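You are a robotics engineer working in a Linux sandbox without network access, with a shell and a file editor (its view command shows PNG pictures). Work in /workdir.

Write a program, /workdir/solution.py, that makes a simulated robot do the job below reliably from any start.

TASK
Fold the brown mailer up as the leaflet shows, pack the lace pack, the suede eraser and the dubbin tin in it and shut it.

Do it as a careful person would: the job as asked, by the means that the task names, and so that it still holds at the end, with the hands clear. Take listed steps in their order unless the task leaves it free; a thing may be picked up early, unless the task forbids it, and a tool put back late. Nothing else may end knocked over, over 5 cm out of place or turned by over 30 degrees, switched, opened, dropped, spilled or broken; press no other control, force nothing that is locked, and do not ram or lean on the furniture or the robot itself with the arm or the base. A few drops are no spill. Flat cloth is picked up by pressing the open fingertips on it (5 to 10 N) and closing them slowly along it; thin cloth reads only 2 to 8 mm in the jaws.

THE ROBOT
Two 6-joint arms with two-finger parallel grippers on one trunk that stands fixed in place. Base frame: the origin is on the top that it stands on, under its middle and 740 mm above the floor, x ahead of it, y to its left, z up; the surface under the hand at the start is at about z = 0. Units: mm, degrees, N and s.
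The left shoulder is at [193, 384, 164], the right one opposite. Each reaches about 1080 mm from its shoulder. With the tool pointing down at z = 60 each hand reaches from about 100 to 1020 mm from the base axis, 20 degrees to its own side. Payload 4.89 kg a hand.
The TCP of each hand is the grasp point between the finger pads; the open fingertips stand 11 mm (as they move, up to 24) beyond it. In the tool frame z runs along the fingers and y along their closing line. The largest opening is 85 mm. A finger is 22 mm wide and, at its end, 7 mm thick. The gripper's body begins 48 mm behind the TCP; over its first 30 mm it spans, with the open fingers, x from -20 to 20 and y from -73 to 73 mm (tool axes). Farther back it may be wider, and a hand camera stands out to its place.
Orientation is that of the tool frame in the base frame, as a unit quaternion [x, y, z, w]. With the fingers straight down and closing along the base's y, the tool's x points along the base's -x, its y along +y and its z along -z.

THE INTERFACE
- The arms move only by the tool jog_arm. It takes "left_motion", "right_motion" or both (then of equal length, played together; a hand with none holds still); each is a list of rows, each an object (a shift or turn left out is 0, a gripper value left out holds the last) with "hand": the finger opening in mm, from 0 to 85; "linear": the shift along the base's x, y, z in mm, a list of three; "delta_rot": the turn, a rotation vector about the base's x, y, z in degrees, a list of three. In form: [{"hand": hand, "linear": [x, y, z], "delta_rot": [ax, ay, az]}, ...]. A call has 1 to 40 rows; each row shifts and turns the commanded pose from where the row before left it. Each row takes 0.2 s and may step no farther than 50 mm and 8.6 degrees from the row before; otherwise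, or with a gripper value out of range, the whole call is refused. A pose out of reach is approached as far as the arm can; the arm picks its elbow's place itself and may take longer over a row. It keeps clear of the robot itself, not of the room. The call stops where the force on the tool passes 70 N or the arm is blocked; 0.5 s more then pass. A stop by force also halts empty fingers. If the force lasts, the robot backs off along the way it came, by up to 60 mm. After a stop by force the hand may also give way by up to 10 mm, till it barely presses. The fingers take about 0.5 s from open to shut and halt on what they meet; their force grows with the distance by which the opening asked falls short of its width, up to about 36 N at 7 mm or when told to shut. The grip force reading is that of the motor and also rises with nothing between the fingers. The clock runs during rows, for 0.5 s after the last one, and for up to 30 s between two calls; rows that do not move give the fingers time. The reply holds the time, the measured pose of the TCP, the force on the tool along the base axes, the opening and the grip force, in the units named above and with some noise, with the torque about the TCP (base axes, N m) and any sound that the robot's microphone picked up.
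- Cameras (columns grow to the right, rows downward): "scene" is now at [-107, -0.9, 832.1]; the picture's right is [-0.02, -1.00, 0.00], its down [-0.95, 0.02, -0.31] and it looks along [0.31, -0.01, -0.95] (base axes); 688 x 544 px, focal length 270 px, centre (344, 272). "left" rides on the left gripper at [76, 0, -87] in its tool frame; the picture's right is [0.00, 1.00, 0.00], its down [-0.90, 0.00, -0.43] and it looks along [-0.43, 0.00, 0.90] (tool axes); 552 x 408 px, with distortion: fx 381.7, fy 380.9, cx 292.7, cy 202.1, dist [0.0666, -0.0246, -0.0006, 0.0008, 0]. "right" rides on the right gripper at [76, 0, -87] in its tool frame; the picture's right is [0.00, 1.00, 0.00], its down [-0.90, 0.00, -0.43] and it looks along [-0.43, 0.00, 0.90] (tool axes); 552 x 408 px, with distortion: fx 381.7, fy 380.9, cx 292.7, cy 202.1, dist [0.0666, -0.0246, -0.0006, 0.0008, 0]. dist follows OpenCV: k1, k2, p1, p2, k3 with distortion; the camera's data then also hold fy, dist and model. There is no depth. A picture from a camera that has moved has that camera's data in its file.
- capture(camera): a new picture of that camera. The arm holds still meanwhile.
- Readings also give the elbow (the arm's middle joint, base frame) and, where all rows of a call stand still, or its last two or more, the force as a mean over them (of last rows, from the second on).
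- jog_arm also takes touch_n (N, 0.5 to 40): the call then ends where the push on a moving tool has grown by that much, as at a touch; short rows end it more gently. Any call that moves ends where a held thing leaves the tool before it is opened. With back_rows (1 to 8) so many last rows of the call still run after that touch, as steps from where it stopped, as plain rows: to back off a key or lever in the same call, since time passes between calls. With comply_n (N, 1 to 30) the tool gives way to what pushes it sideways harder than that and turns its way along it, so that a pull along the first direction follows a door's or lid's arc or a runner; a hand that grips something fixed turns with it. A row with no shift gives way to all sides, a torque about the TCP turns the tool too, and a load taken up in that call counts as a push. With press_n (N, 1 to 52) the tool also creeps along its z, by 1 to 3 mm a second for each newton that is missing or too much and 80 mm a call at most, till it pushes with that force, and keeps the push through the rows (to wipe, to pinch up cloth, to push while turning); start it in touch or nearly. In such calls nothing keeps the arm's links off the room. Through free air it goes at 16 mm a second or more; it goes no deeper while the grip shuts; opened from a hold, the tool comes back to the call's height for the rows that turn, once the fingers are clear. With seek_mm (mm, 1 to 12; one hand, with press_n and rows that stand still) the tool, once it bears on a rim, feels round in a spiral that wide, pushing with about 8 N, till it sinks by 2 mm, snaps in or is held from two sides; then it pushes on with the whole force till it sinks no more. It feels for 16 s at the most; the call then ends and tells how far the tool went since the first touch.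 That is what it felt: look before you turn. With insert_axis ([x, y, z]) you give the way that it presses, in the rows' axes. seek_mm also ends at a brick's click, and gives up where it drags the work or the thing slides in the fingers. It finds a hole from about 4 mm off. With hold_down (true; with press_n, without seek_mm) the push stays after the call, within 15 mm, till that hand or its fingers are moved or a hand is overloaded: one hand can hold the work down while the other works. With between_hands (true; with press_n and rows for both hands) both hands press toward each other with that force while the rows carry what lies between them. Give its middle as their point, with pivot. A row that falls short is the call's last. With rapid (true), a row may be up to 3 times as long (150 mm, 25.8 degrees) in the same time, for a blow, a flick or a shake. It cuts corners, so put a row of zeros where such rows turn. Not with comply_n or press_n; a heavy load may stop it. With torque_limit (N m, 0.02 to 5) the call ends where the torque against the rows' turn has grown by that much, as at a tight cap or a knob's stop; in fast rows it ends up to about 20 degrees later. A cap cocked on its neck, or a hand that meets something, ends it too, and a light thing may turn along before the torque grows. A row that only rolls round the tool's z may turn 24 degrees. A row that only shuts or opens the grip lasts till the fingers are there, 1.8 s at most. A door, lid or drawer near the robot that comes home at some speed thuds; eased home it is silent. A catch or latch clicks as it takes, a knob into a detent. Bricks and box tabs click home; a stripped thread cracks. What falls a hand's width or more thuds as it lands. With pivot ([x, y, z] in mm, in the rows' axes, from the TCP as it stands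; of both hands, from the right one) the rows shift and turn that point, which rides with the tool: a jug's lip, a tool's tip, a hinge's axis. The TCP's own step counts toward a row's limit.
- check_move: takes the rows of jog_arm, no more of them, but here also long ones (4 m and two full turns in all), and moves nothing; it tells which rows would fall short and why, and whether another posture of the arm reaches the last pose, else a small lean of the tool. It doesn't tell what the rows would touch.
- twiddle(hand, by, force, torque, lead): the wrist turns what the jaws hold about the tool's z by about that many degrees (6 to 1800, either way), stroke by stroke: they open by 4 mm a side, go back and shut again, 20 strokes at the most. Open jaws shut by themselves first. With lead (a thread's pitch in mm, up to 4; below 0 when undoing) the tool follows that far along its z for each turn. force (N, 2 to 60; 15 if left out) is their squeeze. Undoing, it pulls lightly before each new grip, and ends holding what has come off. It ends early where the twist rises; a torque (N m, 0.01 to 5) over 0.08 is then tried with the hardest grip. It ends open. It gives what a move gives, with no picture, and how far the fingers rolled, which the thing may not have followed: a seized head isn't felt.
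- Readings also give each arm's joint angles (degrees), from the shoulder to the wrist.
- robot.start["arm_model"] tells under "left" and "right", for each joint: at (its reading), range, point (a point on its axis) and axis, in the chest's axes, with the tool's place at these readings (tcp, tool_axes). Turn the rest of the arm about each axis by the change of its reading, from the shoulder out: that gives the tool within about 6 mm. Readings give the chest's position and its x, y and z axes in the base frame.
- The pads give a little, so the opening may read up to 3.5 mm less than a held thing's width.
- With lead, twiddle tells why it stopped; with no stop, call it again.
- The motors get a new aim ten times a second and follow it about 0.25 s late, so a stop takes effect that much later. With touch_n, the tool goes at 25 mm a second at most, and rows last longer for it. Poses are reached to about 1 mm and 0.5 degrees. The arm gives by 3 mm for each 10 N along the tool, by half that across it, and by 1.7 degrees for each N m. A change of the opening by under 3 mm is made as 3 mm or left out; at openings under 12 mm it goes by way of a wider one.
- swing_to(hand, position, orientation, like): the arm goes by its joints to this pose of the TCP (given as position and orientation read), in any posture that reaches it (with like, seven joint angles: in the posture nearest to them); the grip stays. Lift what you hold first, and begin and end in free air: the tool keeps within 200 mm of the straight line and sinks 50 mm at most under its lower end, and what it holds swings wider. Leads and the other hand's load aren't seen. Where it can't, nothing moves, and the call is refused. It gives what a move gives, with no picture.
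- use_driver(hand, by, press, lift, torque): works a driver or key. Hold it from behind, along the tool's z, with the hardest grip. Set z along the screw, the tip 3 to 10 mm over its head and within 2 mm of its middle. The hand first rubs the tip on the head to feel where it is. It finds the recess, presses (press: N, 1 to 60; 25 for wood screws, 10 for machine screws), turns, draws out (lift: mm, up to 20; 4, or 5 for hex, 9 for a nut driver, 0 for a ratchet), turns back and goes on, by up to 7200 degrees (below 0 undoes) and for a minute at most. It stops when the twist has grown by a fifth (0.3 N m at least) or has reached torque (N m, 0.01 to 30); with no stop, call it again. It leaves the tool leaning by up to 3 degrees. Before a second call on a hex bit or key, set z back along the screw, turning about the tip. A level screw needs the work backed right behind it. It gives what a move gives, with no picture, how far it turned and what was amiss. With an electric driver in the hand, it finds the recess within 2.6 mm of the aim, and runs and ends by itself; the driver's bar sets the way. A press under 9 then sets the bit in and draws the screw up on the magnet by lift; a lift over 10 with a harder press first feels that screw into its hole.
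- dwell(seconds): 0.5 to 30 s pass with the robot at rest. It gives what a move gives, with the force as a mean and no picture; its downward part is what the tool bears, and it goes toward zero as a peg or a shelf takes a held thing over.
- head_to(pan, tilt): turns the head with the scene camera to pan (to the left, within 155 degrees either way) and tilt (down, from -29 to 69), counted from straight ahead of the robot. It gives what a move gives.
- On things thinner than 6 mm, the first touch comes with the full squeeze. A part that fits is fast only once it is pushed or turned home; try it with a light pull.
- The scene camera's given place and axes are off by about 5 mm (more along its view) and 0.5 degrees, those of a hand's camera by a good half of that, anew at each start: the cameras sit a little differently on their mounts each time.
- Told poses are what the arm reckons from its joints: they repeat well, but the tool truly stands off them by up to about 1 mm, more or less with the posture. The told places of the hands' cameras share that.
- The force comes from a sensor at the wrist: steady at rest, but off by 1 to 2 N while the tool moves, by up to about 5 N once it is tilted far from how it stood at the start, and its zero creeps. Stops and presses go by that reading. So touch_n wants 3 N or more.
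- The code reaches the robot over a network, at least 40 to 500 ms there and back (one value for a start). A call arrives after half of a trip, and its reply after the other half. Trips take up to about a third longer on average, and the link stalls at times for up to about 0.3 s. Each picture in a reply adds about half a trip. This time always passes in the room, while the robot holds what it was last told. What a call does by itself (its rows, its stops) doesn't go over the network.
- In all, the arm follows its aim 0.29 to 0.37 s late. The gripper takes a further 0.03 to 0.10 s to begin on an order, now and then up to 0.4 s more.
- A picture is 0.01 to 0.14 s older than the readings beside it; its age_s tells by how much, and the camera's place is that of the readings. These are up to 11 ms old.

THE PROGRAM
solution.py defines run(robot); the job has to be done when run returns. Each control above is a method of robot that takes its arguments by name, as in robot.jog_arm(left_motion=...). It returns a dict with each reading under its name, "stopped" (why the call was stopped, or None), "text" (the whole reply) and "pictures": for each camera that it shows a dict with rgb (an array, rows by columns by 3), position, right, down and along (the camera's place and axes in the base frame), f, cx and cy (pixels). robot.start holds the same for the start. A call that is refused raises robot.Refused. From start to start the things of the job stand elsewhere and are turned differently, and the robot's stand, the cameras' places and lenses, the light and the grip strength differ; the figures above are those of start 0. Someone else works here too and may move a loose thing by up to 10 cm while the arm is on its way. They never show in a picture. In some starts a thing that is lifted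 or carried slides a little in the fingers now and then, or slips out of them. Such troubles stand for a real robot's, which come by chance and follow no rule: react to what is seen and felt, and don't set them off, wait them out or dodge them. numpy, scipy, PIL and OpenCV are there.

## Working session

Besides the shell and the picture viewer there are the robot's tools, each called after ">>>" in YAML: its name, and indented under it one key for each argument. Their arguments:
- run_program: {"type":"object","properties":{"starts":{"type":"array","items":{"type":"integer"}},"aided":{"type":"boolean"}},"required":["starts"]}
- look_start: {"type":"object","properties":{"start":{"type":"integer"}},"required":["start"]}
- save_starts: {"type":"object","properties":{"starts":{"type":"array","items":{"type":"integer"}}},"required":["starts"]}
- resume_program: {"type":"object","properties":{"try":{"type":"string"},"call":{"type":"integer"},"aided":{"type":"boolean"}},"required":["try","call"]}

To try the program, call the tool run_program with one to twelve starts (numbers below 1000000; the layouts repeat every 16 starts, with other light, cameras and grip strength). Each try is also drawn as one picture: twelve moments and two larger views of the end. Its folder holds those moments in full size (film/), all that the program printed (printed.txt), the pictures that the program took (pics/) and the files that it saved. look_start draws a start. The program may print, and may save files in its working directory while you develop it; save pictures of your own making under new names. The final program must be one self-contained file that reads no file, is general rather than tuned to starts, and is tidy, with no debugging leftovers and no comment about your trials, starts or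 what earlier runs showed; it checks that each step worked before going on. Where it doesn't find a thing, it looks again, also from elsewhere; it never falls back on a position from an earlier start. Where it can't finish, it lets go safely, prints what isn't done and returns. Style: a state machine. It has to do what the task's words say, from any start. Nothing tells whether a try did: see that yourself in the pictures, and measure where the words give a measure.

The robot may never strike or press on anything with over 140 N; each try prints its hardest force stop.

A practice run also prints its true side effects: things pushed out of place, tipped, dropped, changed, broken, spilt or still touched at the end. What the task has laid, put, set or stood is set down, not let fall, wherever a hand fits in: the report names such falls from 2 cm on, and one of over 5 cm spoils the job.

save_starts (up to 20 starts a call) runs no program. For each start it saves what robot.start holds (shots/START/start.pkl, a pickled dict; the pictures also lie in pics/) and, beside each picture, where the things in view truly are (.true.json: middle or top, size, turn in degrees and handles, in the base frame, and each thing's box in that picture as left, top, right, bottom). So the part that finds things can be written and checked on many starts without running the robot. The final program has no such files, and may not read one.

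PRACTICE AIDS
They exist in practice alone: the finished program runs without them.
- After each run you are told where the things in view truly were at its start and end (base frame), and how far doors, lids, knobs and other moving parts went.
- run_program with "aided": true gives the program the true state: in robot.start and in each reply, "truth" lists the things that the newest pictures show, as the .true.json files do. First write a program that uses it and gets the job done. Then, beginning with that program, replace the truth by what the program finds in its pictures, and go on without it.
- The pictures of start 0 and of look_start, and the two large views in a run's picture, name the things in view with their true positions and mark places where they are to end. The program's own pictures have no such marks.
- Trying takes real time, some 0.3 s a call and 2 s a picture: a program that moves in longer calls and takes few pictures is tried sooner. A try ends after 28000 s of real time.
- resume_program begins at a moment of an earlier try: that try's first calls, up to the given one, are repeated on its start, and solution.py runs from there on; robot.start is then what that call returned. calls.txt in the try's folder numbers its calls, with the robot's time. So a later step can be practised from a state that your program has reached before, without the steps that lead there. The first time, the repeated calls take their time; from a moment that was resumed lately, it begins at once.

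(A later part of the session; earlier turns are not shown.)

```bash
cd /workdir; cat src/a_core.py
```

```text
"""Fold the mailer, pack the three goods and shut the lid.

The job is a state machine: each state works one stroke with both hands, then the right hand's
camera measures the mailer, and the state is left only when its goal is seen or heard to hold.
"""
import re
from collections import Counter, namedtuple

import cv2
import numpy as np
from scipy.optimize import least_squares
from scipy.spatial.transform import Rotation

X, Y, Z = np.eye(3)
LEFT, RIGHT = -1, 1
HIGH = 290.0


class Failed(Exception):
    """A stroke did not go as planned."""


# ---------------------------------------------------------------- poses

def vec(*values):
    return np.array(values, float)


def unit(v):
    return v / np.linalg.norm(v)


def cosd(degrees):
    return np.cos(np.radians(degrees))


def sind(degrees):
    return np.sin(np.radians(degrees))


def spin(degrees):
    """Matrix of a rotation vector."""
    return Rotation.from_rotvec(degrees, degrees=True).as_matrix()


def bearing(azimuth, tilt=90):
    """Unit vector that leans from the vertical by tilt toward an azimuth."""
    return vec(cosd(azimuth) * sind(tilt), sind(azimuth) * sind(tilt), cosd(tilt))


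def fingertip(opening):
    """How far the fingertips stand beyond the TCP."""
    return np.interp(opening, [0, 20, 40, 60, 85], [23.8, 23.9, 22.5, 18.9, 10.8])


def between(knots, count):
    """The knots of a path with count points on each leg."""
    return [point for a, b in zip(knots, knots[1:]) for point in np.linspace(a, b, count + 1)[1:]]


class Pose(namedtuple('Pose', 'point axes offset opening')):
    """A point of the tool (offset, in tool axes) at a place, with the jaws' opening."""

    @property
    def tcp(self):
        return self.point - self.axes @ self.offset

    def shifted(self, shift):
        return self._replace(point=self.point + shift)

    def backed(self, distance):
        return self.shifted(-distance * self.axes[:, 2])

    def at_height(self, z):
        return self.shifted((z - self.point[2]) * Z)

    def opened(self, opening):
        return self._replace(opening=opening)

    def turned(self, centre, axis, degrees):
        turn = spin(axis * degrees)
        return self._replace(point=centre + turn @ (self.point - centre), axes=turn @ self.axes)


class Frame:
    """A frame on the table; side LEFT mirrors it, so one stroke serves both sides."""

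    def __init__(self, x, y, yaw, z=0.0, side=RIGHT):
        self.x, self.y, self.yaw, self.z = x, y, yaw, z
        self.origin = vec(x, y, z)
        self.axes = np.column_stack([side * bearing(yaw), bearing(yaw + 90), Z])

    def mirrored(self, side):
        return Frame(self.x, self.y, self.yaw, self.z, side)

    def point(self, u, v, z):
        return self.origin + self.axes @ vec(u, v, z)

    def way(self, u, v, z):
        return self.axes @ vec(u, v, z)

    def local(self, point):
        return (point - self.origin) @ self.axes

    def near(self, other, distance, degrees=180):
        return np.linalg.norm(self.origin - other.origin) < distance and abs(self.yaw - other.yaw) < degrees

    def tool(self, tip, camera, lean=(0, 0), lead=0.0, opening=0.0):
        """Fingertip at tip, wrist leaning (azimuth, tilt), camera toward an azimuth.

        lead moves the reference point along the tool's x, to an edge of the fingertip."""
        z = -self.axes @ bearing(*lean)
        x = self.axes @ bearing(camera)
        x = unit(x - z * (x @ z))
        return Pose(self.point(*tip), np.column_stack([x, np.cross(z, x), z]),
                    vec(lead, 0, fingertip(opening)), opening)

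    def against(self, spot, normal, camera, lean=(0, 0)):
        """Shut fingertip touching a spot on a face that has this outward normal."""
        pose, normal = self.tool(spot, camera, lean), self.way(*normal)
        return pose.shifted(normal * (np.abs(normal @ pose.axes[:, :2]) @ [11, 7]))


BASE = Frame(0, 0, 0)


# ---------------------------------------------------------------- hands

class Link:
    """The robot, its newest readings and the clicks that it has heard."""

    def __init__(self, robot):
        self.robot, self.reading, self.clicks = robot, robot.start, 0

    def call(self, control, **arguments):
        try:
            self.reading = getattr(self.robot, control)(**arguments)
        except self.robot.Refused as refusal:
            raise Failed(f'the robot refused a move: {refusal}')
        self.clicks += self.reading['text'].count('click')
        return self.reading['stopped']


class Hand:
    """One arm, moved along lists of poses."""

    def __init__(self, link, side):
        self.link, self.name = link, 'left' if side == LEFT else 'right'
        self.home = BASE.tool((350, 240 if side == LEFT else -340, HIGH), -110 * side)
        self.lowest = HIGH if side == LEFT else 130
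        self.aim = self.measured(self.home).opened(float(self.read('opening')))

    def read(self, what):
        return np.array(self.link.reading[f'{self.name}_{what}'], float)

    def measured(self, like):
        """The pose that the arm reports, referred to the same tool point as like."""
        axes = Rotation.from_quat(self.read('orientation')).as_matrix()
        return like._replace(point=self.read('position') + axes @ like.offset, axes=axes)

    def raised(self, pose):
        """The pose at the height of travel, which for the right hand sinks under the left arm."""
        return pose.at_height(max(pose.point[2], np.interp(pose.point[1], [130, 220], [HIGH, self.lowest])))

    def holds(self):
        """Whether something keeps the jaws apart; wide open ones are only splayed by a push."""
        return self.aim.opening < min(self.read('opening') - 1.5, 60)

    def track(self, poses, step, turn):
        """Poses on the way through the given ones, one for each row."""
        track, last = [], self.aim
        for pose in poses:
            start = last.tcp + last.axes @ pose.offset
            twist = Rotation.from_matrix(pose.axes @ last.axes.T).as_rotvec(degrees=True)
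            count = int(max(np.linalg.norm(pose.point - start) / step, np.linalg.norm(twist) / turn)) + 1
            track += [Pose(start + share * (pose.point - start), spin(twist * share) @ last.axes, pose.offset,
                           last.opening + share * (pose.opening - last.opening))
                      for share in np.arange(1, count + 1) / count]
            last = pose
        return track

    def rows(self, track):
        return [{'linear': (pose.tcp - last.tcp).tolist(),
                 'delta_rot': Rotation.from_matrix(pose.axes @ last.axes.T).as_rotvec(degrees=True).tolist(),
                 'hand': float(np.clip(pose.opening, 0, 85))}
                for last, pose in zip([self.aim] + track, track)]

    def jog(self, rows, **options):
        return self.link.call('jog_arm', **{self.name + '_motion': rows}, **options)

    def move(self, *poses, step=44.0, turn=8.0, holding=False):
        """Follow the poses, step mm a row. Card that leaves the jaws matters only when holding."""
        track = self.track(poses, step, turn)
        while track:
            part, track = track[:40], track[40:]
            stopped = self.jog(self.rows(part))
            if not stopped:
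                self.aim = part[-1]
                continue
            row = re.search(r'row (\d+)', stopped)
            done = int(np.clip(int(row.group(1)), 1, len(part))) if row else len(part)
            self.aim = self.measured(part[done - 1])
            if 'left the tool' not in stopped:
                raise Failed(f'a move {stopped}')
            if holding and not self.holds():
                raise Failed(f'the {self.name} hand lost its hold')
            track = self.track(part[done:] + track or part[-1:], step, turn)

    def fly(self, *poses, **options):
        """Move through free air and check that the arm got there."""
        goal = poses[-1]
        for _ in range(3):
            self.move(*poses, **options)
            self.aim, poses = self.measured(goal), [goal]
            if np.linalg.norm(self.aim.point - goal.point) < 1.2:
                return
        if np.linalg.norm(self.aim.point - goal.point) > 4:
            raise Failed(f'the {self.name} arm cannot reach {goal.point.round()}')

    def reach(self, *poses):
        """Travel above everything, and come down to the first pose."""
        start, end = self.raised(self.aim), self.raised(poses[0])
        passes_shoulder = (start.point[1] - 440) * (end.point[1] - 440) < 0
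        detour = [self.home.shifted(vec(40, 200, 10))] if passes_shoulder else []
        self.fly(start, *detour, end, *poses)

    def grip(self, opening):
        """Set the jaws, wait for them and return what they read."""
        self.jog([{'hand': opening}] * 4)
        self.aim = self.aim.opened(opening)
        return float(self.read('opening'))

    def pinch(self, pose, opening, approach=0):
        """Come astride one sheet of card and shut the jaws on it."""
        self.reach(pose.opened(opening).backed(approach), pose.opened(opening))
        if not 1.5 < self.grip(0) < 8:
            raise Failed('there is no card between the jaws')

    def withdraw(self):
        """Let go of the card, and draw the fingers straight back."""
        if self.raised(self.aim).point[2] < self.aim.point[2] + 10:
            return
        if self.holds():
            self.grip(min(float(self.read('opening')) + 22, 85))
        self.move(self.aim.backed(20), step=10)
        self.move(self.aim.backed(25), self.raised(self.aim.backed(25)))

    def park(self):
        """Clear the way for the other hand."""
        self.withdraw()
        if np.linalg.norm(self.aim.point - self.home.point) > 20:
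            self.reach(self.home)

    def feel(self, pose, force=3.0, step=1.0, missed=None):
        """Move toward the pose till the tool touches; missed is the complaint if it does not."""
        touched = self.jog(self.rows(self.track([pose], step, 8.0)[:40]), touch_n=force)
        self.aim = self.measured(pose)
        if touched and 'as much as was asked' not in touched:
            raise Failed(f'a move {touched}')
        if missed and not touched:
            raise Failed(missed)
        return touched

    def land(self, pose, force=3.0, above=12):
        """Come down till the fingertips touch, near the pose."""
        self.reach(pose.shifted(above * Z))
        self.feel(pose.shifted(-8 * Z), force, missed='there is nothing under the fingers')

    def bear(self, force):
        """Press down on what the fingertips touch, and keep the push."""
        self.jog([{}] * 6, press_n=force, hold_down=True, insert_axis=[0, 0, -1])
        self.aim = self.measured(self.aim)

    def hold(self, pose, force):
        """Come down on the card and keep it pressed to the table."""
        self.land(pose, 4)
        self.bear(force)

    def drag(self, pose, shift, above=12):
        """Draw what lies under the fingertip along; the fingertip slips by a fifth of the way."""
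        self.land(pose, above=above)
        down = self.aim.shifted(-2 * Z)
        self.move(down, down, down.shifted(1.25 * shift), step=5)

    def catch_edge(self, pose, way, force):
        """From beside a cut edge, press the fingertip on it so that friction can lift it."""
        if pose.point[2] < 3:
            self.land(pose.at_height(0))
            self.move(self.aim.shifted(0.35 * Z))
        else:
            self.reach(pose)
        idle = self.read('wrist_force')
        self.feel(self.aim.shifted(23 * way), step=0.7, missed='the edge of the card is not there')
        for _ in range(6):
            lack = force + (self.read('wrist_force') - idle) @ way
            if lack < 1:
                break
            self.move(self.aim.shifted(way * np.clip(0.4 * lack, 0.8, 2.5)), step=1)
        return self.aim
```

```bash
cd /workdir; head -c 29000 src/d_job.py
```

```text
# ---------------------------------------------------------------- the job

State = namedtuple('State', 'aim stroke reached tries')


class Job:
    """The strokes, and the states that run them."""

    def __init__(self, robot):
        self.link = Link(robot)
        self.left, self.right = Hand(self.link, LEFT), Hand(self.link, RIGHT)
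        self.hands = {LEFT: self.left, RIGHT: self.right}
        self.eye = Eye(self.right)
        self.doubled, self.locked, self.lid_down = set(), set(), False
        self.attempts, self.attempt, self.nudges = Counter(), 0, Counter()

    @property
    def box(self):
        return self.eye.box

    def folded(self, crease, least, side=0):
        return self.eye.shape[crease, side] >= least

    def stowed(self, good):
        """Whether a good is in the box, and as clear of the walls as it will come."""
        place = self.eye.in_box(good)
        return bool(place) and (self.nudges[good.name] >= 4 or not stowage_fault(good, place).any())

    def tucked_in(self):
        """Whether the lid is nearly down, with nothing of it sticking out."""
        return self.folded('lid', 65) and self.folded('flap', 75)

    def phases(self):
        """The states in their order. Within a phase, a goal that comes undone is worked at again."""
        def ears(side):
            return State(f'fold the {self.hands[side].name} ears in', lambda: self.fold_ears(side),
                         lambda: self.folded('back ear', 45, side) and self.folded('front ear', 82, side), 3)

        def roll(side):
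            return State(f'start the {self.hands[side].name} wall', lambda: self.roll(side),
                         lambda: self.folded('outer', 13, side), 4)

        def place(side):
            return State(f'set the {self.hands[side].name} wall within reach',
                         lambda: self.take_front(-side, SIDE_PLACES[side]),
                         lambda: side in self.locked or self.box.near(SIDE_PLACES[side], 25, 8), 4)

        def lock(side):
            return State(f'lock the {self.hands[side].name} wall', lambda: self.fold_side(side),
                         lambda: side in self.locked, 7)

        def pack(good):
            return State(f'pack the {good.name}', lambda: self.pack(good), lambda: self.stowed(good), 9)

        def wing(side):
            return State(f'fold the {self.hands[side].name} wing', lambda: self.fold_wing(side),
                         lambda: self.folded('wing', 87, side) or self.folded('lid', 25), 3)

        ready = State('set the box ready', self.set_ready, lambda: self.box.near(BOX_PLACE, 12, 4), 7)
        return [
            [State('find the mailer', self.survey, lambda: self.eye.found, 3)],
            [State('lift the lid off the table', self.raise_lid, lambda: self.folded('back', 18), 10)],
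            [State('make room round the mailer', self.shift, lambda: self.box.near(FLAT_PLACE, 10, 5), 10)],
            [State('raise the lid', self.raise_lid, lambda: self.folded('back', 27), 6),
             State('fold the back wall', self.crease_back, lambda: self.folded('back', 70), 3)],
            [State('move the mailer out', self.carry, lambda: self.box.near(FRONT_PLACE, 18, 6), 5)],
            [State('raise the front wall', self.raise_front, lambda: self.folded('front', 14), 10),
             State('fold the front wall', self.crease_front, lambda: self.folded('front', 74), 3)],
            [ears(RIGHT), ears(LEFT), roll(LEFT), place(LEFT), lock(LEFT)],
            [State('tuck the right back ear in', self.tuck_ear, lambda: self.folded('back ear', 78, RIGHT), 3),
             roll(RIGHT), place(RIGHT), lock(RIGHT)],
            [ready],
            [*map(pack, GOODS), ready],
            [wing(LEFT), wing(RIGHT),
             State('fold the tuck flap', self.crease_flap,
                   lambda: self.folded('flap', 35) or self.folded('lid', 25), 3),
             State('tuck the lid in', self.tuck_lid, self.tucked_in, 2),
             State('press the lid home', self.press_lid, lambda: self.lid_down, 3)],
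        ]

    def work(self, state):
        """One stroke of a state, and a look at what it did."""
        self.attempt = self.attempts[state.aim]
        if self.attempt == state.tries:
            raise Failed(f'{state.tries} tries to {state.aim} were not enough')
        self.attempts[state.aim] += 1
        for action in (state.stroke, self.clear):
            try:
                action()
            except Failed as failure:
                print(f'Trying to {state.aim}: {failure}.')
        self.clear()
        if self.eye.found:
            self.eye.look()

    def clear(self):
        """Take both hands off the mailer."""
        self.right.withdraw()
        if np.linalg.norm(self.left.aim.point - LEFT_ASIDE.point) > 5:
            self.left.park()

    # -- holding and moving the mailer

    def take_front(self, side, goal=None, **grip):
        """Pinch the front wall with that side's hand and slide the mailer to the goal."""
        hand = self.hands[side]
        self.hands[-side].park()
        hand.pinch(front_pinch_pose(self.box.mirrored(side), **grip), 44)
        if goal:
            self.slide(side, goal, **grip)

    def slide(self, side, goal, **grip):
        hand, there = self.hands[side], front_pinch_pose(goal.mirrored(side), **grip)
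        hand.fly(hand.aim.shifted(2 * Z), there.shifted(2 * Z), there, step=10, turn=3, holding=True)
        self.eye.expect_at(goal)

    def take_flap(self, **grip):
        """Pinch the tuck flap with the right hand and stand the back wall upright by it."""
        angle = self.eye.shape[BACK]
        self.right.pinch(flap_pinch_pose(self.box, angle, **grip), 85, 60)
        self.right.move(*[flap_pinch_pose(self.box, a, **grip) for a in np.linspace(angle, 90, 8)],
                        step=8, turn=3, holding=True)

    def shift(self):
        B = self.box
        if B.near(FLAT_PLACE, 10):
            self.turn(FLAT_PLACE.yaw)
        else:
            self.right.drag(floor_drag_pose(B), FLAT_PLACE.origin - B.origin)
            self.eye.expect_at(Frame(FLAT_PLACE.x, FLAT_PLACE.y, B.yaw))

    def turn(self, yaw):
        """Pin the floor with one finger and push the lid round it with the other."""
        B, side = self.box, LEFT if yaw < self.box.yaw else RIGHT
        pusher, pin = self.hands[side], self.hands[-side]
        v, z = on_wall(1, self.eye.shape[BACK], 190)

        def spot(heading, gap=0):
            return Frame(B.x, B.y, heading, side=side).tool((72.5 + gap, v, z - 14), 0, lead=-11)

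        pusher.park()
        pin.hold(B.mirrored(-side).tool((0, 0, 3.2), 0), 4)
        pusher.reach(spot(B.yaw, 25))
        beyond = yaw + 2.5 * side
        pusher.move(*[spot(heading) for heading in np.linspace(B.yaw, beyond, 12)], spot(beyond, 25), step=6)
        pusher.park()
        self.eye.expect_at(Frame(B.x, B.y, yaw))

    def carry(self):
        self.take_flap()
        there = flap_pinch_pose(FRONT_PLACE, 90)
        self.right.move(self.right.aim.shifted(8 * Z), there.shifted(8 * Z), step=8, turn=3, holding=True)
        self.eye.expect_at(FRONT_PLACE)
        self.right.feel(there.shifted(-8 * Z))

    def set_ready(self):
        self.take_front(LEFT, BOX_PLACE)

    # -- folding

    def survey(self):
        self.eye.survey(vec(*[(200, -85), (260, -200), (260, 40)][self.attempt], 0))

    def raise_lid(self):
        """Lift the back wall, the lid and the flap as one, by friction on the flap's side edge.

        The farther the blank is turned to the right, the sooner the flap would meet the holder's wrist."""
        M, angle = self.box.mirrored(LEFT), self.eye.shape[BACK]
        self.right.hold(floor_hold_pose(self.box), 50)
        v, z = on_wall(1, angle, 196.5)
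        start = M.local(self.left.catch_edge(M.tool((85, v, z - 8), 0, lead=-11), M.way(-1, 0, 0), 7).point)

        def arc(a):
            way = vec(*on_wall(1, a, 193.5, 1.3)) - on_wall(1, angle, 193.5, 1.3)
            tip = start + vec(np.interp(a - angle, [0, 8, 50, 100], [0, -2, -2.5, -1]), *way)
            return M.tool(tip, 0, (0, np.interp(a, [15, 60], [0, 14])), lead=-11)

        top = np.interp(self.box.yaw, [-122, -105, -94], [72, 86, 104])
        self.eye.expect(BACK, 0.65 * top - 30)
        self.left.move(*map(arc, np.arange(angle, top + 1, 2)), *map(arc, np.arange(top - 2, top / 2 - 3, -2)))
        self.left.move(self.left.aim.shifted(M.way(30, 0, 0)), step=5)
        self.left.fly(self.left.aim.shifted(M.way(60, 0, 60)))
        self.left.park()

    def crease_back(self):
        """Push the back wall far over, so that it springs back to upright."""
        B, hand, angle = self.box, self.right, self.eye.shape[BACK]
        hand.park()
        self.left.hold(panel_hold_pose(B.mirrored(LEFT)), 45)
        hand.reach(chain_hook_pose(B, angle).shifted(B.way(0, 18, 0)))
        self.expect_wall('back', 82)
        hand.move(*[chain_hook_pose(B, a) for a in np.linspace(angle, 72, 8)], step=12)
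        hand.move(*[back_push_pose(B, a) for a in np.arange(76, 145, 4)], step=10)
        self.press(hand, 28 + 4 * self.attempt)
        hand.move(*[back_push_pose(B, a) for a in np.arange(140, 99, -4)], step=8)
        behind = back_push_pose(B, 100)
        hand.move(behind.shifted(B.way(0, 35, 0)), behind.shifted(B.way(0, 70, 30)), step=8)
        hand.fly(hand.raised(hand.aim.shifted(B.way(0, 20, 0))))

    def expect_wall(self, wall, angle):
        """Pushing a wall far over bends its ears back a little."""
        self.eye.expect((wall, 0), angle)
        for side in self.hands:
            self.eye.expect((wall + ' ear', side), -15)

    def press(self, hand, force):
        hand.bear(force)
        hand.bear(force)
        hand.move(hand.aim.shifted(10 * Z), step=10)

    def raise_front(self):
        """Lift the front wall by friction on its edge."""
        B, angle = self.box, self.eye.shape[FRONT]
        self.right.hold(B.tool((35, -18, 3.2), 0, (0, 10), lead=11), 45)
        v, z = on_wall(-1, angle, 75.5)
        start = self.left.catch_edge(B.tool((-35, v - 11, z - 8), -90, lead=-11), B.way(0, 1, 0), 17)

        def arc(a):
            way = vec(*on_wall(-1, a, 75.5, 1.6)) - on_wall(-1, angle, 75.5, 1.6)
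            return start.shifted(B.way(0, *way) + B.way(0, -3, -10) * np.interp(a, [20, 45], [0, 1]))

        self.eye.expect(FRONT, 25)
        self.left.move(*map(arc, np.arange(angle, 61, 2)), step=4)
        self.left.move(self.left.aim.shifted(B.way(0, -45, -25)), step=5)
        self.left.park()

    def crease_front(self):
        """Push the front wall far over, so that it springs back to upright."""
        B, hand, angle = self.box, self.right, self.eye.shape[FRONT]
        hand.park()
        self.left.hold(panel_hold_pose(B.mirrored(LEFT)), 45)
        hand.reach(front_hook_pose(B, angle).shifted(B.way(0, -12, 0)))
        self.expect_wall('front', 86)
        hand.move(*[front_hook_pose(B, a) for a in np.arange(angle, 75, 4)], step=6)
        hand.move(*[front_push_pose(B, a) for a in np.linspace(90, 144, 13)], step=7)
        self.press(hand, 31 + 3 * self.attempt)
        hand.move(*[front_push_pose(B, a) for a in np.linspace(140, 90, 12)], front_hook_pose(B, 70), step=8)
        hand.fly(hand.raised(hand.aim))

    def fold_ears(self, side):
        self.take_front(-side, EAR_PLACES[side])
        hand, M = self.hands[side], self.box.mirrored(side)
        if not self.folded('back ear', 45, side):
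            start = back_ear_pose(M, -22).shifted(M.way(0, 9, 0))
            hand.reach(start.shifted(M.way(70, 0, 50)), start)
            self.eye.expect(('back ear', side), 66)
            hand.move(*[back_ear_pose(M, a) for a in between([-20, 135, 40], 20)], step=10)
            hand.fly(hand.aim.shifted(M.way(50, -10, 40)))
        if not self.folded('front ear', 78, side):
            hand.reach(front_ear_pose(M, -45))
            self.eye.expect(('front ear', side), 88)
            for swing in ([-45, 90, 168], [168, 75]):
                hand.move(*[front_ear_pose(M, a) for a in between(swing, 13)], step=8)
        hand.park()
        if side == RIGHT:
            self.slide(LEFT, EAR_PLACES[LEFT])

    def tuck_ear(self):
        """Once the back wall is locked upright, an ear that sticks out would jam the side wall under it."""
        self.take_front(LEFT, SIDE_PLACES[RIGHT])
        B, hand = self.box, self.right
        start = ear_tuck_pose(B, 30)
        hand.reach(start.backed(70), start)
        self.eye.expect(('back ear', RIGHT), 88)
        for swing in ([30, 100, 170], [170, 75]):
            hand.move(*[ear_tuck_pose(B, a) for a in between(swing, 13)], step=8)
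        hand.park()

    def roll(self, side):
        """Tip the mailer onto a side wall, so that the table starts its crease."""
        self.take_front(-side, SIDE_PLACES[side])
        hand, M = self.hands[-side], self.box.mirrored(side)
        home, crease, axis = hand.aim, M.point(88, 0, 1.6), np.cross(Z, M.way(1, 0, 0))
        self.eye.expect(('outer', side), 25)
        hand.fly(*[home.turned(crease, axis, a).shifted(min(a / 5, 1.5) * Z) for a in between([0, 60, 0], 20)],
                 holding=True)

    def fold_side(self, side):
        """Roll the side wall up and over the ears, squeeze its tab into the slot and press it home.

        A wall whose tab does not click springs back half way, and is gathered from there."""
        if side == LEFT:
            self.take_flap(u=35, lean=8)
        else:
            self.take_front(LEFT)
        hand, M, clicks = self.hands[side], self.box.mirrored(side), self.link.clicks
        begun = side in self.doubled or self.eye.shape['top', side] + self.eye.shape['inner', side] > 60
        path = [side_pose(M, *knot) for knot in (SIDE_REGRIP if begun else SIDE_RAISE) + SIDE_ROLL]
        hand.reach(path[0])
        for crease, angle in (('outer', 48), ('top', 55), ('inner', 52), ('wing', 0)):
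            self.eye.expect((crease, side), angle)
        hand.move(*path[1:], step=7, turn=4)
        if hand.read('opening') > 45:
            raise Failed('the wall is stuck between the jaws')
        for opening, z in SIDE_SQUEEZE:
            hand.aim = hand.aim.opened(opening)
            hand.move(*[side_pose(M, 89.5 - (max(opening + 1, 9.5) + opening) / 2, z, 0, opening)] * 4, step=3)
        if hand.read('opening') > 8.3:
            self.doubled.add(side)
        hand.grip(22)
        top = M.tool((85, -12, 80), -90)
        hand.move(hand.aim.at_height(100), top.at_height(100), step=20)
        if hand.feel(top.shifted(-8 * Z)):
            hand.bear(15)
        if self.link.clicks > clicks:
            self.note_locked(side)
        hand.park()

    def note_locked(self, side):
        self.locked.add(side)
        for crease, angle in (('back ear', 90), ('front ear', 90), ('outer', 90), ('top', 88), ('inner', 90)):
            self.eye.settle((crease, side), angle)
        for crease in (BACK, FRONT):
            self.eye.settle(crease, 87 + 1.5 * len(self.locked))

    def fold_wing(self, side):
        self.take_front(-side, u=38, lean=8)
        hand, M = self.hands[side], self.box.mirrored(side)
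        hand.reach(wing_pose(M, -25))
        self.eye.expect(('wing', side), 90)
        for swing in ([-25, 80, 185], [185, 70]):
            hand.move(*[wing_pose(M, a) for a in between(swing, 14)], step=10)
        hand.park()

    def crease_flap(self):
        self.take_front(LEFT, u=38, lean=8)
        B, hand = self.box, self.right
        hand.pinch(crease_pose(B, *FLAP_CREASE[0]), 70)
        self.eye.expect(LID, -6)
        self.eye.expect(FLAP, 47)
        hand.move(*[crease_pose(B, *knot) for knot in between(FLAP_CREASE, 8) + between([FLAP_CREASE[-1], (5, 45)], 16)],
                  step=8, turn=4, holding=True)
        hand.park()
        self.left.grip(25)
        self.left.move(self.left.aim.shifted(B.way(0, -3, 45)), step=20)
        self.left.move(self.left.aim.shifted(B.way(0, -40, 10)))

    def tuck_lid(self):
        """Gather flap and lid between the jaws, swing them into the box and push the lid down."""
        B, hand = self.box, self.right
        hand.park()
        self.left.hold(side_hold_pose(B.mirrored(LEFT)), 22)
        hand.reach(gather_pose(B, *FLAP_GATHER[0]))
        for crease in (LID, FLAP, ('wing', LEFT), ('wing', RIGHT)):
            self.eye.expect(crease, 90)
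        hand.move(*[gather_pose(B, *knot) for knot in between(FLAP_GATHER, 6)], step=6, turn=4)
        hand.move(*[lid_pose(B, *knot) for knot in between(LID_PUSH, 6)], step=6, turn=4)
        hand.bear(10)
        hand.park()

    def press_lid(self):
        """Feel whether the lid lies within the rim, and press on it if it does not."""
        hand = self.right
        hand.reach(self.box.tool((0, -35, 108), 0))
        hand.feel(hand.aim.at_height(70), missed='the lid is not there')
        self.lid_down = hand.aim.point[2] < 78
        if not self.lid_down:
            hand.bear(12 + 6 * self.attempt)

    # -- packing

    def pack(self, good):
        place = self.eye.in_box(good)
        if not any(self.box.near(station, 30, 12) for station in (BOX_PLACE, AWAY_PLACE)):
            self.set_ready()
        elif place:
            self.nudge(good, place)
        else:
            self.fetch(good)

    def fetch(self, good):
        """Bring a good to the box; where it lies too near the box to be grasped, draw the box away first."""
        self.left.reach(LEFT_ASIDE)
        place = self.eye.find(good)
        if place.near(self.box, 150) and not self.box.near(AWAY_PLACE, 30):
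            self.take_front(LEFT, AWAY_PLACE)
            return
        try:
            self.pick(good, place)
            self.put(good)
        except Failed:
            self.set_aside(good)
            raise

    def pick(self, good, seen):
        hand = self.right
        hand.reach(carry_pose(seen, 120, 85))
        place = self.eye.follow(good, seen)
        astride = carry_pose(place, 0, good.width + 13)
        hand.fly(astride.at_height(34))
        calm = hand.read('torque')
        hand.feel(astride.at_height(-2), 4, missed='there is nothing under the fingers')
        if hand.aim.point[2] > 11:
            hand.move(hand.aim.shifted(-2 * Z))
            self.draw_clear(good, place, np.sign((calm - hand.read('torque')) @ place.way(1, 0, 0)))
            raise Failed(f'there is no room for the fingers beside the {good.name}')
        hand.move(carry_pose(place, hand.aim.point[2] + 3.5, good.width).opened(astride.opening))
        if abs(hand.grip(good.width - 8) - good.width) > 5:
            hand.grip(astride.opening)
            raise Failed(f'the {good.name} is not between the jaws')
        hand.move(hand.aim.at_height(45), step=12, holding=True)

    def draw_clear(self, good, place, side):
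        """Slide a good toward its free side, unless the finger met it because it has been moved."""
        self.right.move(self.right.aim.at_height(60))
        if self.eye.follow(good, place).near(place, 5):
            self.right.drag(carry_pose(place, 21, 0), place.way(0, 14 * side, 0))

    def put(self, good):
        """Carry a good low to the box, over its rim and down to its place on the floor."""
        B, hand = self.box, self.right

        def path(v):
            return [packing_pose(B, share * good.u, v, z, good.width).opened(hand.aim.opening) for z, share in PACKING]

        above = path(good.v)[0]
        beside = above.shifted(B.way(-150, -50, 0))
        hand.move(beside.at_height(45), beside, above, step=25, holding=True)
        v = good.v - self.eye.overhang(good) @ B.way(0, 1, 0)
        hand.move(path(v)[0], holding=True)
        if hand.feel(path(v)[1], 4, step=3):
            raise Failed(f'the {good.name} meets the rim')
        hand.move(*path(v)[2:], step=8, holding=True)
        hand.feel(path(v)[-1].at_height(0), 3.5, step=1.5)
        if not hand.holds():
            raise Failed(f'the {good.name} has slipped out')
        hand.grip(good.width + 6)
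        self.eye.contents[good.name] = Frame(good.u, good.v, 90)
        hand.move(*path(v)[:0:-1], step=12)
        hand.fly(hand.aim.shifted(B.way(0, -15, 0)).at_height(120), hand.raised(hand.aim.shifted(B.way(0, -25, 0))))

    def set_aside(self, good):
        """Set what the jaws still hold down on the table beside the box."""
        hand = self.right
        if hand.holds():
            spare = carry_pose(SPARE_PLACE, 100, good.width).opened(hand.aim.opening)
            hand.move(hand.aim.at_height(100), spare, spare.at_height(35), step=20)
            hand.feel(spare.at_height(-2), 3.5, step=1.5)
            hand.grip(good.width + 14)

    def nudge(self, good, place):
        """Hold the box down and draw a good that lies in it, perhaps on another, clear of the walls."""
        B, fault = self.box, stowage_fault(good, place)
        self.nudges[good.name] += 1
        self.right.park()
        self.left.hold(side_hold_pose(B.mirrored(LEFT)), 15)
        self.right.drag(packing_pose(B, place.x, place.y, 20, 0), B.way(*(fault + np.sign(fault) * (4, 2.5)), 0), 28)


def run(robot):
    job = Job(robot)
    phases = job.phases()
    try:
        while phases:
            waiting = [state for state in phases[0] if not state.reached()]
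            if waiting:
                job.work(waiting[0])
            else:
                phases.pop(0)
    except Failed as failure:
        print(f'Stopping: {failure}.')
        print('Not done: ' + ', '.join(state.aim for phase in [waiting] + phases[1:] for state in phase) + '.')
    try:
        job.clear()
        job.right.park()
    except Failed as failure:
        print(f'Could not clear the hands: {failure}.')
```

```bash
cd /workdir; cat src/b_paths.py; cat dev/z2.py dev/zlib.py dev/x_resume.py dev/x_log.py dev/x_sab.py dev/y1.py; cat dev/ed.py
```

```text
# ---------------------------------------------------------------- paths
# In a mailer's frame u runs to the right and v toward the lid, from the middle of the floor.

FLAT_PLACE = Frame(210, -115, -85)
FRONT_PLACE = Frame(278, -80, -72)
EAR_PLACES = {RIGHT: Frame(282, -77, -76), LEFT: Frame(295, -85, -93)}
SIDE_PLACES = {LEFT: Frame(295, -85, -93), RIGHT: Frame(290, 10, -85)}
BOX_PLACE = Frame(315, -20, -82)
AWAY_PLACE = Frame(315, -100, -82)
SPARE_PLACE = Frame(225, 115, -90)
LEFT_ASIDE = BASE.tool((110, 760, 440), 180)
RIGHT_ARM_BASE = vec(60, -420)

SIDE_RAISE = [(264, 4, 0, 0), (256, 4, 0, 0), (243, 46, 0, 0), (221, 80, 8, 0), (168, 108, 25, 40), (118, 122, 35, 85),
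              (80, 125, 35, 85), (58, 119, 35, 85), (42, 103, 35, 80)]
SIDE_REGRIP = [(130, 135, 40, 60), (130, 72, 40, 60), (106, 72, 40, 60), (92, 86, 40, 60), (64, 86, 38, 60)]
SIDE_ROLL = [(34, 80, 35, 68), (40, 56, 20, 53), (56, 36, 5, 35), (59, 21, 0, 32)]
SIDE_SQUEEZE = [(25, 21), (19, 21), (14, 21), (11, 21), (10, 20), (9, 18.5), (8, 17), (7, 15.5)]
FLAP_CREASE = [(-3, 3), (-15, 30), (-28, 60), (-38, 85), (-42, 105)]
FLAP_GATHER = [(-8, 25, 24, 80), (0, 52, 24, 80), (8, 75, 24, 80), (10, 95, 22, 70), (10, 110, 20, 52),
               (10, 120, 20, 38.8), (30, 120, 0, 38.8), (47, 120, -17, 38.8), (64, 120, -34, 38.8)]
PACKING = [(98, 0), (66, 0), (55, 0.25), (45, 0.52), (36, 0.78), (28, 1)]
LID_PUSH = [(64, 36, -34, 38.8), (68, 36, -5, 62), (78, 30, 0, 62), (86, 25, 0, 62), (90, 25, 0, 62)]


def on_wall(end, angle, along, out=0.0):
    """(v, z) of a point of the front (-1) or back (1) wall, out from its middle plane."""
    return end * (51.5 + along * cosd(angle) + out * sind(angle)), 1.6 + along * sind(angle) - out * cosd(angle)


def on_lid(lid, flap, along, out=0.0):
    """(v, z) of a point along the flap from its crease (below 0: along the lid), out from its outside."""
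    angle = lid + flap * (along > 0)
    return (vec(51.5, 77.1) + 99.5 * vec(-sind(lid), cosd(lid)) + along * vec(-sind(angle), cosd(angle))
            + (out + 1.6) * vec(cosd(angle), sind(angle)))


def within_reach(M, pose):
    """The right hand's pose, shifted to the mailer's left where the wrist would be too near the arm's base."""
    room = np.linalg.norm(pose.backed(266).point[:2] - RIGHT_ARM_BASE)
    return pose.shifted(M.way(min(room - 275, 0), 0, 0))


def floor_hold_pose(M):
    return within_reach(M, M.tool((40, -8, 7), -130, (-130, 18), opening=70))


def floor_drag_pose(M):
    return within_reach(M, M.tool((20, -10, 3.2), 0, (-120, 20)))


def panel_hold_pose(M):
    return M.tool((158, 0, 3.2), 20, (20, 28), lead=11)


def side_hold_pose(M):
    return M.tool((92.3, 10, 78), 0, (0, 25))


def front_pinch_pose(M, u=50, lean=12):
    return M.tool((u, -51.5, 42), 0, (0, lean))


def flap_pinch_pose(M, angle, u=0, lean=0):
    """Jaws on the tuck flap, with the back wall and the lid standing at this angle."""
    return M.tool((u, 51.5, 206), 0, (0, lean)).turned(M.point(0, 51.5, 1.6), np.cross(M.way(0, 1, 0), Z), angle - 90)


def chain_hook_pose(M, angle):
    """Finger behind the far end of the tuck flap."""
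    camera, tilt = np.interp(angle, [40, 72], [0, 70]), np.interp(angle, [40, 50, 72], [0, 8, 34])
    return M.against((10, *on_wall(1, angle, 241)), (0, 1, 0), camera, (90, tilt)).backed(-24)


def back_push_pose(M, angle):
    along = np.interp(angle, [76, 82, 90, 100], [190, 150, 105, 58])
    tilt = np.interp(angle, [90, 100, 150], [36, 33, 0])
    return M.against((10, *on_wall(1, angle, along, 1.6)), (0, sind(angle), -cosd(angle)), 70, (90, tilt))


def front_hook_pose(M, angle, below=14):
    v, z = on_wall(-1, angle, 75.5, 1.6)
    return M.tool((-30, v, max(z - below, 2)), -90, lead=-11)


def front_push_pose(M, angle):
    lean = -90, np.interp(angle, [110, 150], [0, 10])
    return M.against((-30, *on_wall(-1, angle, 58, 1.6)), (0, -sind(angle), -cosd(angle)), -90, lean)


def ear_spot(end, angle, along, height):
    spot = (85 + along * cosd(angle) + 1.6 * sind(angle),
            end * (51.5 - along * sind(angle) + 1.6 * cosd(angle)), height)
    return spot, (sind(angle), end * cosd(angle), 0)


def back_ear_pose(M, angle):
    """Finger low on the ear, from the side, with the gripper passing round and under the lid's wing."""
    return M.against(*ear_spot(1, angle, np.interp(angle, [20, 70], [39, 33]), 16), -10, (-9, 46.5))


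def ear_tuck_pose(M, angle):
    return M.against(*ear_spot(1, angle, 30, 52), -90, (-90, 28))


def front_ear_pose(M, angle):
    return M.against(*ear_spot(-1, angle, 30, 48), 0)


def side_pose(M, u, z, lean, opening):
    """Jaws across the side wall, the inner finger's tip at (u, z)."""
    centre = (u + opening / 2 * cosd(lean), -16, z - opening / 2 * sind(lean))
    return M.tool(centre, -90, (0, lean), opening=opening)


def wing_pose(M, angle):
    spot = (77.5 + 40 * cosd(angle) + 1.6 * sind(angle), 51.5 - 40 * sind(angle) + 1.6 * cosd(angle), 125)
    lean = np.interp(angle, [40, 100, 170], [10, -55, -62]), np.interp(angle, [100, 170], [20, 32])
    return M.against(spot, (sind(angle), cosd(angle), 0), -90, lean)


def crease_pose(M, lid, flap):
    """Jaws on the tuck flap, pointing at its crease."""
    return M.tool((42, *on_lid(lid, flap, 30, -1.6)), 0, (-90, lid + flap))


def jaws_across(M, tip, finger, lean, opening):
    """Jaws across the lid with the front (-1) or the rear (1) finger's tip at (v, z); lean is backward."""
    v, z = tip - finger * opening / 2 * vec(cosd(lean), -sind(lean))
    return M.tool((20, v, z), 0, (90, lean), opening=opening)


def gather_pose(M, lid, flap, lean, opening):
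    return jaws_across(M, on_lid(lid, flap, 36), -1, lean, opening)


def lid_pose(M, lid, behind, lean, opening):
    return jaws_across(M, on_lid(lid, 0, -behind), 1, lean, opening)


def carry_pose(place, z, opening):
    """Jaws across a good whose length runs along the place's u."""
    return place.tool((0, 0, z), 0, (0, 12), opening=opening)


def packing_pose(B, u, v, z, opening):
    """Fingertips in the box, rolled so that the wrist stays over its middle."""
    pose = B.tool((u, v, z), -90, (-90, 12), opening=opening)
    return pose.turned(pose.point, B.way(0, 1, 0), -u / 2)


def view_pose(eye, target, below):
    """The hand's camera at eye, looking at target, with the picture's lower side toward below."""
    along = unit(target - eye)
    down = unit(below - along * (below @ along))
    x, z = -0.903 * down - 0.429 * along, -0.429 * down + 0.903 * along
    axes = np.column_stack([unit(x), np.cross(down, along), unit(z)])
    tip = vec(0, 0, fingertip(85))
    return Pose(eye + axes @ (tip - vec(76, 0, -87)), axes, tip, 85.0)




def run(robot):
    job = resume(robot, EYE, LOCKED); hand, M = job.left, job.box.mirrored(LEFT); R = job.right; R.aim = R.measured(flap_pinch_pose(job.box, 90, 35, 8)).opened(0)
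    path = [side_pose(M, *k) for k in SIDE_RAISE + SIDE_ROLL]; hand.aim = hand.measured(path[0])
    def tilt(a, b): R.move(*[flap_pinch_pose(job.box, x, 35, 8) for x in np.linspace(a, b, 8)], step=8, turn=3, holding=True)
    tilt(90, 70); snap(job, 'back')
    for k in range(1, len(path)):
        hand.move(path[k], step=7, turn=4); snap(job, str(k))
        if k == KNOT: tilt(70, 90); snap(job, 'up')
    for opening, z in SIDE_SQUEEZE:
        hand.aim = hand.aim.opened(opening)
        hand.move(*[side_pose(M, 89.5 - (max(opening + 1, 9.5) + opening) / 2, z, 0, opening)] * 4, step=3)
        builtins.print('sq', opening, hand.read('opening'), hand.read('grasp_force'), job.link.clicks)
    snap(job, 'squeezed'); hand.grip(22); top = M.tool((85, -12, 80), -90)
    hand.move(hand.aim.at_height(100), top.at_height(100), step=20)
    if hand.feel(top.shifted(-8 * Z)): hand.bear(15)
    snap(job, f'clicks {job.link.clicks}')
KNOT = 3


def snap(job, tag, cam='left', names=('outer wall', 'wall top', 'inner wall', 'back ear', 'front ear')):
    rep = job.link.robot.capture(camera=cam); CALLS[0] += 1; absorb(rep)
    h = job.left; M = job.box.mirrored(LEFT); t = fresh('brown mailer')
    T = ' '.join(f"{SHORT[NAMES[n]]}={fresh(n)['now']:.0f}" for n in ['left ' + n for n in names] + ['back wall', 'front wall'] if fresh(n))
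    iw = fresh('left inner wall')
    builtins.print(tag, 'tip', M.local(h.measured(h.aim).point).round(), 'F', (h.read('wrist_force') @ M.axes).round(1), 'op', h.read('opening'), 'g', h.read('grasp_force'),
                   'box', t and (M.local(vec(*t['centre'])).round(), t['yaw'], t.get('tilt')), 'IW', iw and M.local(vec(*iw['centre'])).round(), T)


# ---- resume hook: the eye's state is given as text (dev/eyeof.py RUN CALL)
def resume(robot, eye, locked=()):
    robot.start = robot.dwell(seconds=0.5); absorb(robot.start)
    job = Job(robot); JOB[:] = [job]
    for k, v in eye.items(): setattr(job.eye, k, v)
    job.locked |= set(locked)
    return job


def play(job, first, last=None):
    phases = job.phases()
    ix = lambda a: a if a is None else next(i for i, p in enumerate(phases) if any(a in s.aim for s in p))
    for phase in phases[ix(first):ix(last)]:
        while True:
            waiting = [s for s in phase if not s.reached()]
            if not waiting: break
            try: job.work(waiting[0])
            except Failed as failure:
                print(f'Stopping: {failure}.'); return False
    return True


# ================================================================ DEV (logging only; truth, if any, is only printed)
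import pickle, builtins, os


def print(*a):
    builtins.print(*a, file=open('log.txt', 'a'))
    if str(a[0]).startswith(('Trying', 'Stopping', 'Not done', 'Could', '!')): builtins.print(f'[{CALLS[0]}]', *a)


np.set_printoptions(precision=1, suppress=True)
NAMES = {'back wall': ('back', 0), 'front wall': ('front', 0), 'lid': ('lid', 0), 'tuck flap': ('flap', 0)}
for _s, _n in ((LEFT, 'left'), (RIGHT, 'right')):
    for _a, _b in (('back ear', 'back ear'), ('front ear', 'front ear'), ('outer wall', 'outer'), ('wall top', 'top'), ('inner wall', 'inner'), ('lid wing', 'wing')):
        NAMES[f'{_n} {_a}'] = (_b, _s)
SHORT = {k: ''.join(w[0] for w in n.split()).upper() for n, k in NAMES.items()}
LOOKS = []; SEEN = {}; CALLS = [0]; TAG = ['']; JOB = []; AG = [0]; SAID = {}


def absorb(rep):
    for t in rep.get('truth') or []:
        SEEN[t['name'].replace('brown mailer ', '')] = dict(t, call=CALLS[0])


_call = Link.call
def call(self, control, **kw):
    s = _call(self, control, **kw); CALLS[0] += 1; absorb(self.reading)
    for l in self.reading['text'].splitlines():
        if 'heard' in l: print(f'  [{CALLS[0]}]', l)
    if s and 'as much as' not in s: print(('  ' if 'left the tool' in s else '! ') + f'[{CALLS[0]}] stop:', s[:70])
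    return s
Link.call = call


def view(self, zoom=1.0):
    hand = self.hand; rep = hand.link.robot.capture(camera=hand.name); CALLS[0] += 1; absorb(rep)
    pic = dict(rep['pictures'][hand.name]); rec = dict(pic, rgb=cv2.imencode('.png', pic['rgb'])[1])
    rec = dict(pic=rec, zoom=zoom, kind='', tag=TAG[0], call=CALLS[0], seen=dict(SEEN), tips=hand.aim.point, eye={k: (v.copy() if hasattr(v, 'copy') else v) for k, v in vars(self).items() if k not in ('hand', 'overview', 'contents')}, locked=set(JOB[0].locked))
    pickle.dump(rec, open('looks.pkl', 'ab'))
    return View(pic, zoom)
Eye.view = view


def fresh(name):
    return SEEN[name] if name in SEEN and SEEN[name]['call'] == CALLS[0] else None


_refine = Fit.refine
def refine(self, *a):
    r = _refine(self, *a); AG[0] = r[1]; return r
Fit.refine = refine

_look = Eye.look
def look(self):
    n = CALLS[0]
    try: _look(self)
    finally:
        s = self.shape; t = SEEN.get('brown mailer'); out = []
        for name, k in NAMES.items():
            tr = fresh(name); off = tr and abs(tr['now'] - s[k]) > 4
            if (abs(s[k] - SAID.get(k, 0)) > 3 and k not in self.settled) or (off and abs(tr['now'] - SAID.get((k, 't'), 999)) > 3):
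                out.append(f"{SHORT[k]}={s[k]:.0f}" + (f"/{tr['now']:.0f}" if tr else '')); SAID[k] = s[k]
                if tr: SAID[k, 't'] = tr['now']
        err = f" e{vec(s['x'] - t['centre'][0], s['y'] - t['centre'][1], s['yaw'] - t['yaw'])}" if t else ''
        print(f"[{CALLS[0]}] {self.hand.link.reading['time_s']:.0f}s {TAG[0]}: ({s['x']:.0f},{s['y']:.0f},{s['yaw']:.0f}){err} ag{AG[0]:.2f}", *out)
        if TAG[0].startswith(('pack', 'set the goods')):
            P = [(g, self.in_box(g)) for g in GOODS]
            print('    in box', *[f"{g.name[:4]}{p.origin[:2]}{p.yaw % 180 - 90:.0f}" + (f"/{self.box.local(vec(*SEEN[g.name]['centre']))}" if g.name in SEEN else '') for g, p in P if p])
Eye.look = look

_follow = Eye.follow
def follow(self, good, place):
    p = _follow(self, good, place); t = SEEN.get(good.name)
    if not p.near(place, 5) or t: print(f'    [{CALLS[0]}] {good.name} {place.origin[:2]} -> {p.origin[:2]} {p.yaw:.0f} ag{AG[0]:.2f}', t and p.local(vec(*t['centre']))[:2] if t else '')
    return p
Eye.follow = follow

_overhang = Eye.overhang
def overhang(self, good):
    o = _overhang(self, good); t = SEEN.get(good.name)
    print(f'    [{CALLS[0]}] overhang', (o @ self.box.axes)[:2], f'ag{AG[0]:.2f}', ((vec(*t['centre']) - self.hand.aim.point) @ self.box.axes, t['tilt']) if t else '')
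    return o
Eye.overhang = overhang

_press_lid = Job.press_lid
def press_lid(self):
    _press_lid(self); print('!   lid z', round(self.right.aim.point[2], 1))
Job.press_lid = press_lid

_work = Job.work
def work(self, state):
    TAG[0] = state.aim; JOB[:] = [self]; _work(self, state)
    if state.aim.startswith('find'): print('    mount', np.round([self.eye.shape[k] for k in MOUNT], 2).tolist(), os.getcwd())
    if state.aim.startswith('press the lid'): print('!   repeats', {k: n for k, n in self.attempts.items() if n > 1})
Job.work = work


# ---- DEV: provoked failures, chosen by layout (needs aided)
LAY = [(152,-126),(160,-94),(153,-85),(162,-84),(137,-126),(149,-125),(167,-70),(109,-130),(174,-50),(150,-106),(101,-147),(130,-126),(170,-10),(145,-105),(147,-128),(165,-76)]
PLAN = {}


def drop(hand):
    o = hand.aim.opening; hand.grip(min(o + 22, 85)); hand.grip(o); raise Failed('SABOTAGE, dropped')


_put = Job.put
def put(self, good):
    where = PLAN.pop(good.name, None)
    if where is None: return _put(self, good)
    B, hand = self.box, self.right
    if isinstance(where, tuple):
        self.eye.expect_at(Frame(B.x + where[0], B.y + where[1], B.yaw)); return _put(self, good)
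    above = packing_pose(B, 0, good.v, 98, good.width).opened(hand.aim.opening); beside = above.shifted(B.way(-150, -50, 0))
    if where == 'beside': hand.move(beside.at_height(45), step=25, holding=True)
    elif where != 'lift': hand.move(beside.at_height(45), beside, beside.shifted(B.way(150, 50, 0) * where), step=25, holding=True)
    drop(hand)
Job.put = put

_follow2 = Eye.follow
def follow(self, good, place):
    p = _follow2(self, good, place); d = PLAN.pop('miss ' + good.name, None)
    return p if d is None else Frame(*p.point(*d, 0)[:2], p.yaw)
Eye.follow = follow

_fold_side = Job.fold_side
def fold_side(self, side):
    n = PLAN.pop(('squeeze', side), None); keep = SIDE_SQUEEZE[:]; keep2 = SIDE_REGRIP[:]
    if isinstance(n, list):
        if n[1:]: PLAN['squeeze', side] = n[1:]
        n = n[0]
    if n == 'old': SIDE_REGRIP[:] = [(130, 135, 40, 85), (130, 88, 40, 85), (70, 92, 40, 85)]; n = None
    hand = self.hands[side]
    if n == 'fast': SIDE_SQUEEZE[:] = [(25, 27), (7, 27)]
    elif isinstance(n, tuple):
        def mv(*poses, **k):
            if k.get('turn') != 4: return Hand.move(hand, *poses, **k)
            Hand.move(hand, *poses[:n[0]], **k); raise Failed('SABOTAGE, stroke cut')
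        hand.move = mv
    elif n is not None: del SIDE_SQUEEZE[n:]
    try: _fold_side(self, side)
    finally: SIDE_SQUEEZE[:] = keep; SIDE_REGRIP[:] = keep2; vars(hand).pop('move', None); print('    doubled', self.doubled, 'locked', self.locked)
Job.fold_side = fold_side

_raise_lid = Job.raise_lid
def raise_lid(self):
    d = PLAN.pop('blank', None)
    if d: self.eye.shape['x'] += d[0]; self.eye.shape['y'] += d[1]
    _raise_lid(self)
Job.raise_lid = raise_lid

_carry = Job.carry
def carry(self):
    if not PLAN.pop('carry', None): return _carry(self)
    self.take_flap(); self.right.move(self.right.aim.shifted(vec(30, 15, 8)), step=8); drop(self.right)
Job.carry = carry

_tuck_lid = Job.tuck_lid
def tuck_lid(self):
    n = PLAN.pop('push', None); keep = LID_PUSH[:]
    if n is not None: del LID_PUSH[n:]; self.right.bear = lambda f: None
    try: _tuck_lid(self)
    finally: LID_PUSH[:] = keep; vars(self.right).pop('bear', None)
Job.tuck_lid = tuck_lid

LACE, ERASER, TIN = [g.name for g in GOODS]
_run = run
def run(robot):
    c = next(t['centre'] for t in robot.start['truth'] if t['name'] == 'brown mailer')
    k = min(range(16), key=lambda i: np.hypot(LAY[i][0] - c[0], LAY[i][1] - c[1]))
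    PLAN.update(PLANS.get(k, {})); print('! layout', k, PLAN); _run(robot)


L = ('squeeze', LEFT); R = ('squeeze', RIGHT)
PLANS = {0: {L: 3, LACE: 1.0}, 1: {L: 4, R: 3, ERASER: 1.0}, 2: {L: 3, LACE: 0.2},
         3: {L: [4, 'old'], ERASER: 0.43}, 4: {L: [3, 4], TIN: 0.43}, 5: {L: 5, R: 4, LACE: 0.43},
         6: {L: 4, TIN: 0.2}, 7: {L: [4, 'old'], LACE: 0.7}, 12: {L: 4, ERASER: 0.65},
         14: {L: 3, TIN: 0.55}, 10: {L: [4, 4], ERASER: 0.3}, 15: {L: 3, R: 3, LACE: 0.55}}
def sub(path, old, new):
    s = open(path).read()
    assert s.count(old) == 1, (path, old, s.count(old))
    open(path, 'w').write(s.replace(old, new))
A,B,C,D = ['/workdir/src/%s.py' % n for n in ('a_core','b_paths','c_sight','d_job')]
```

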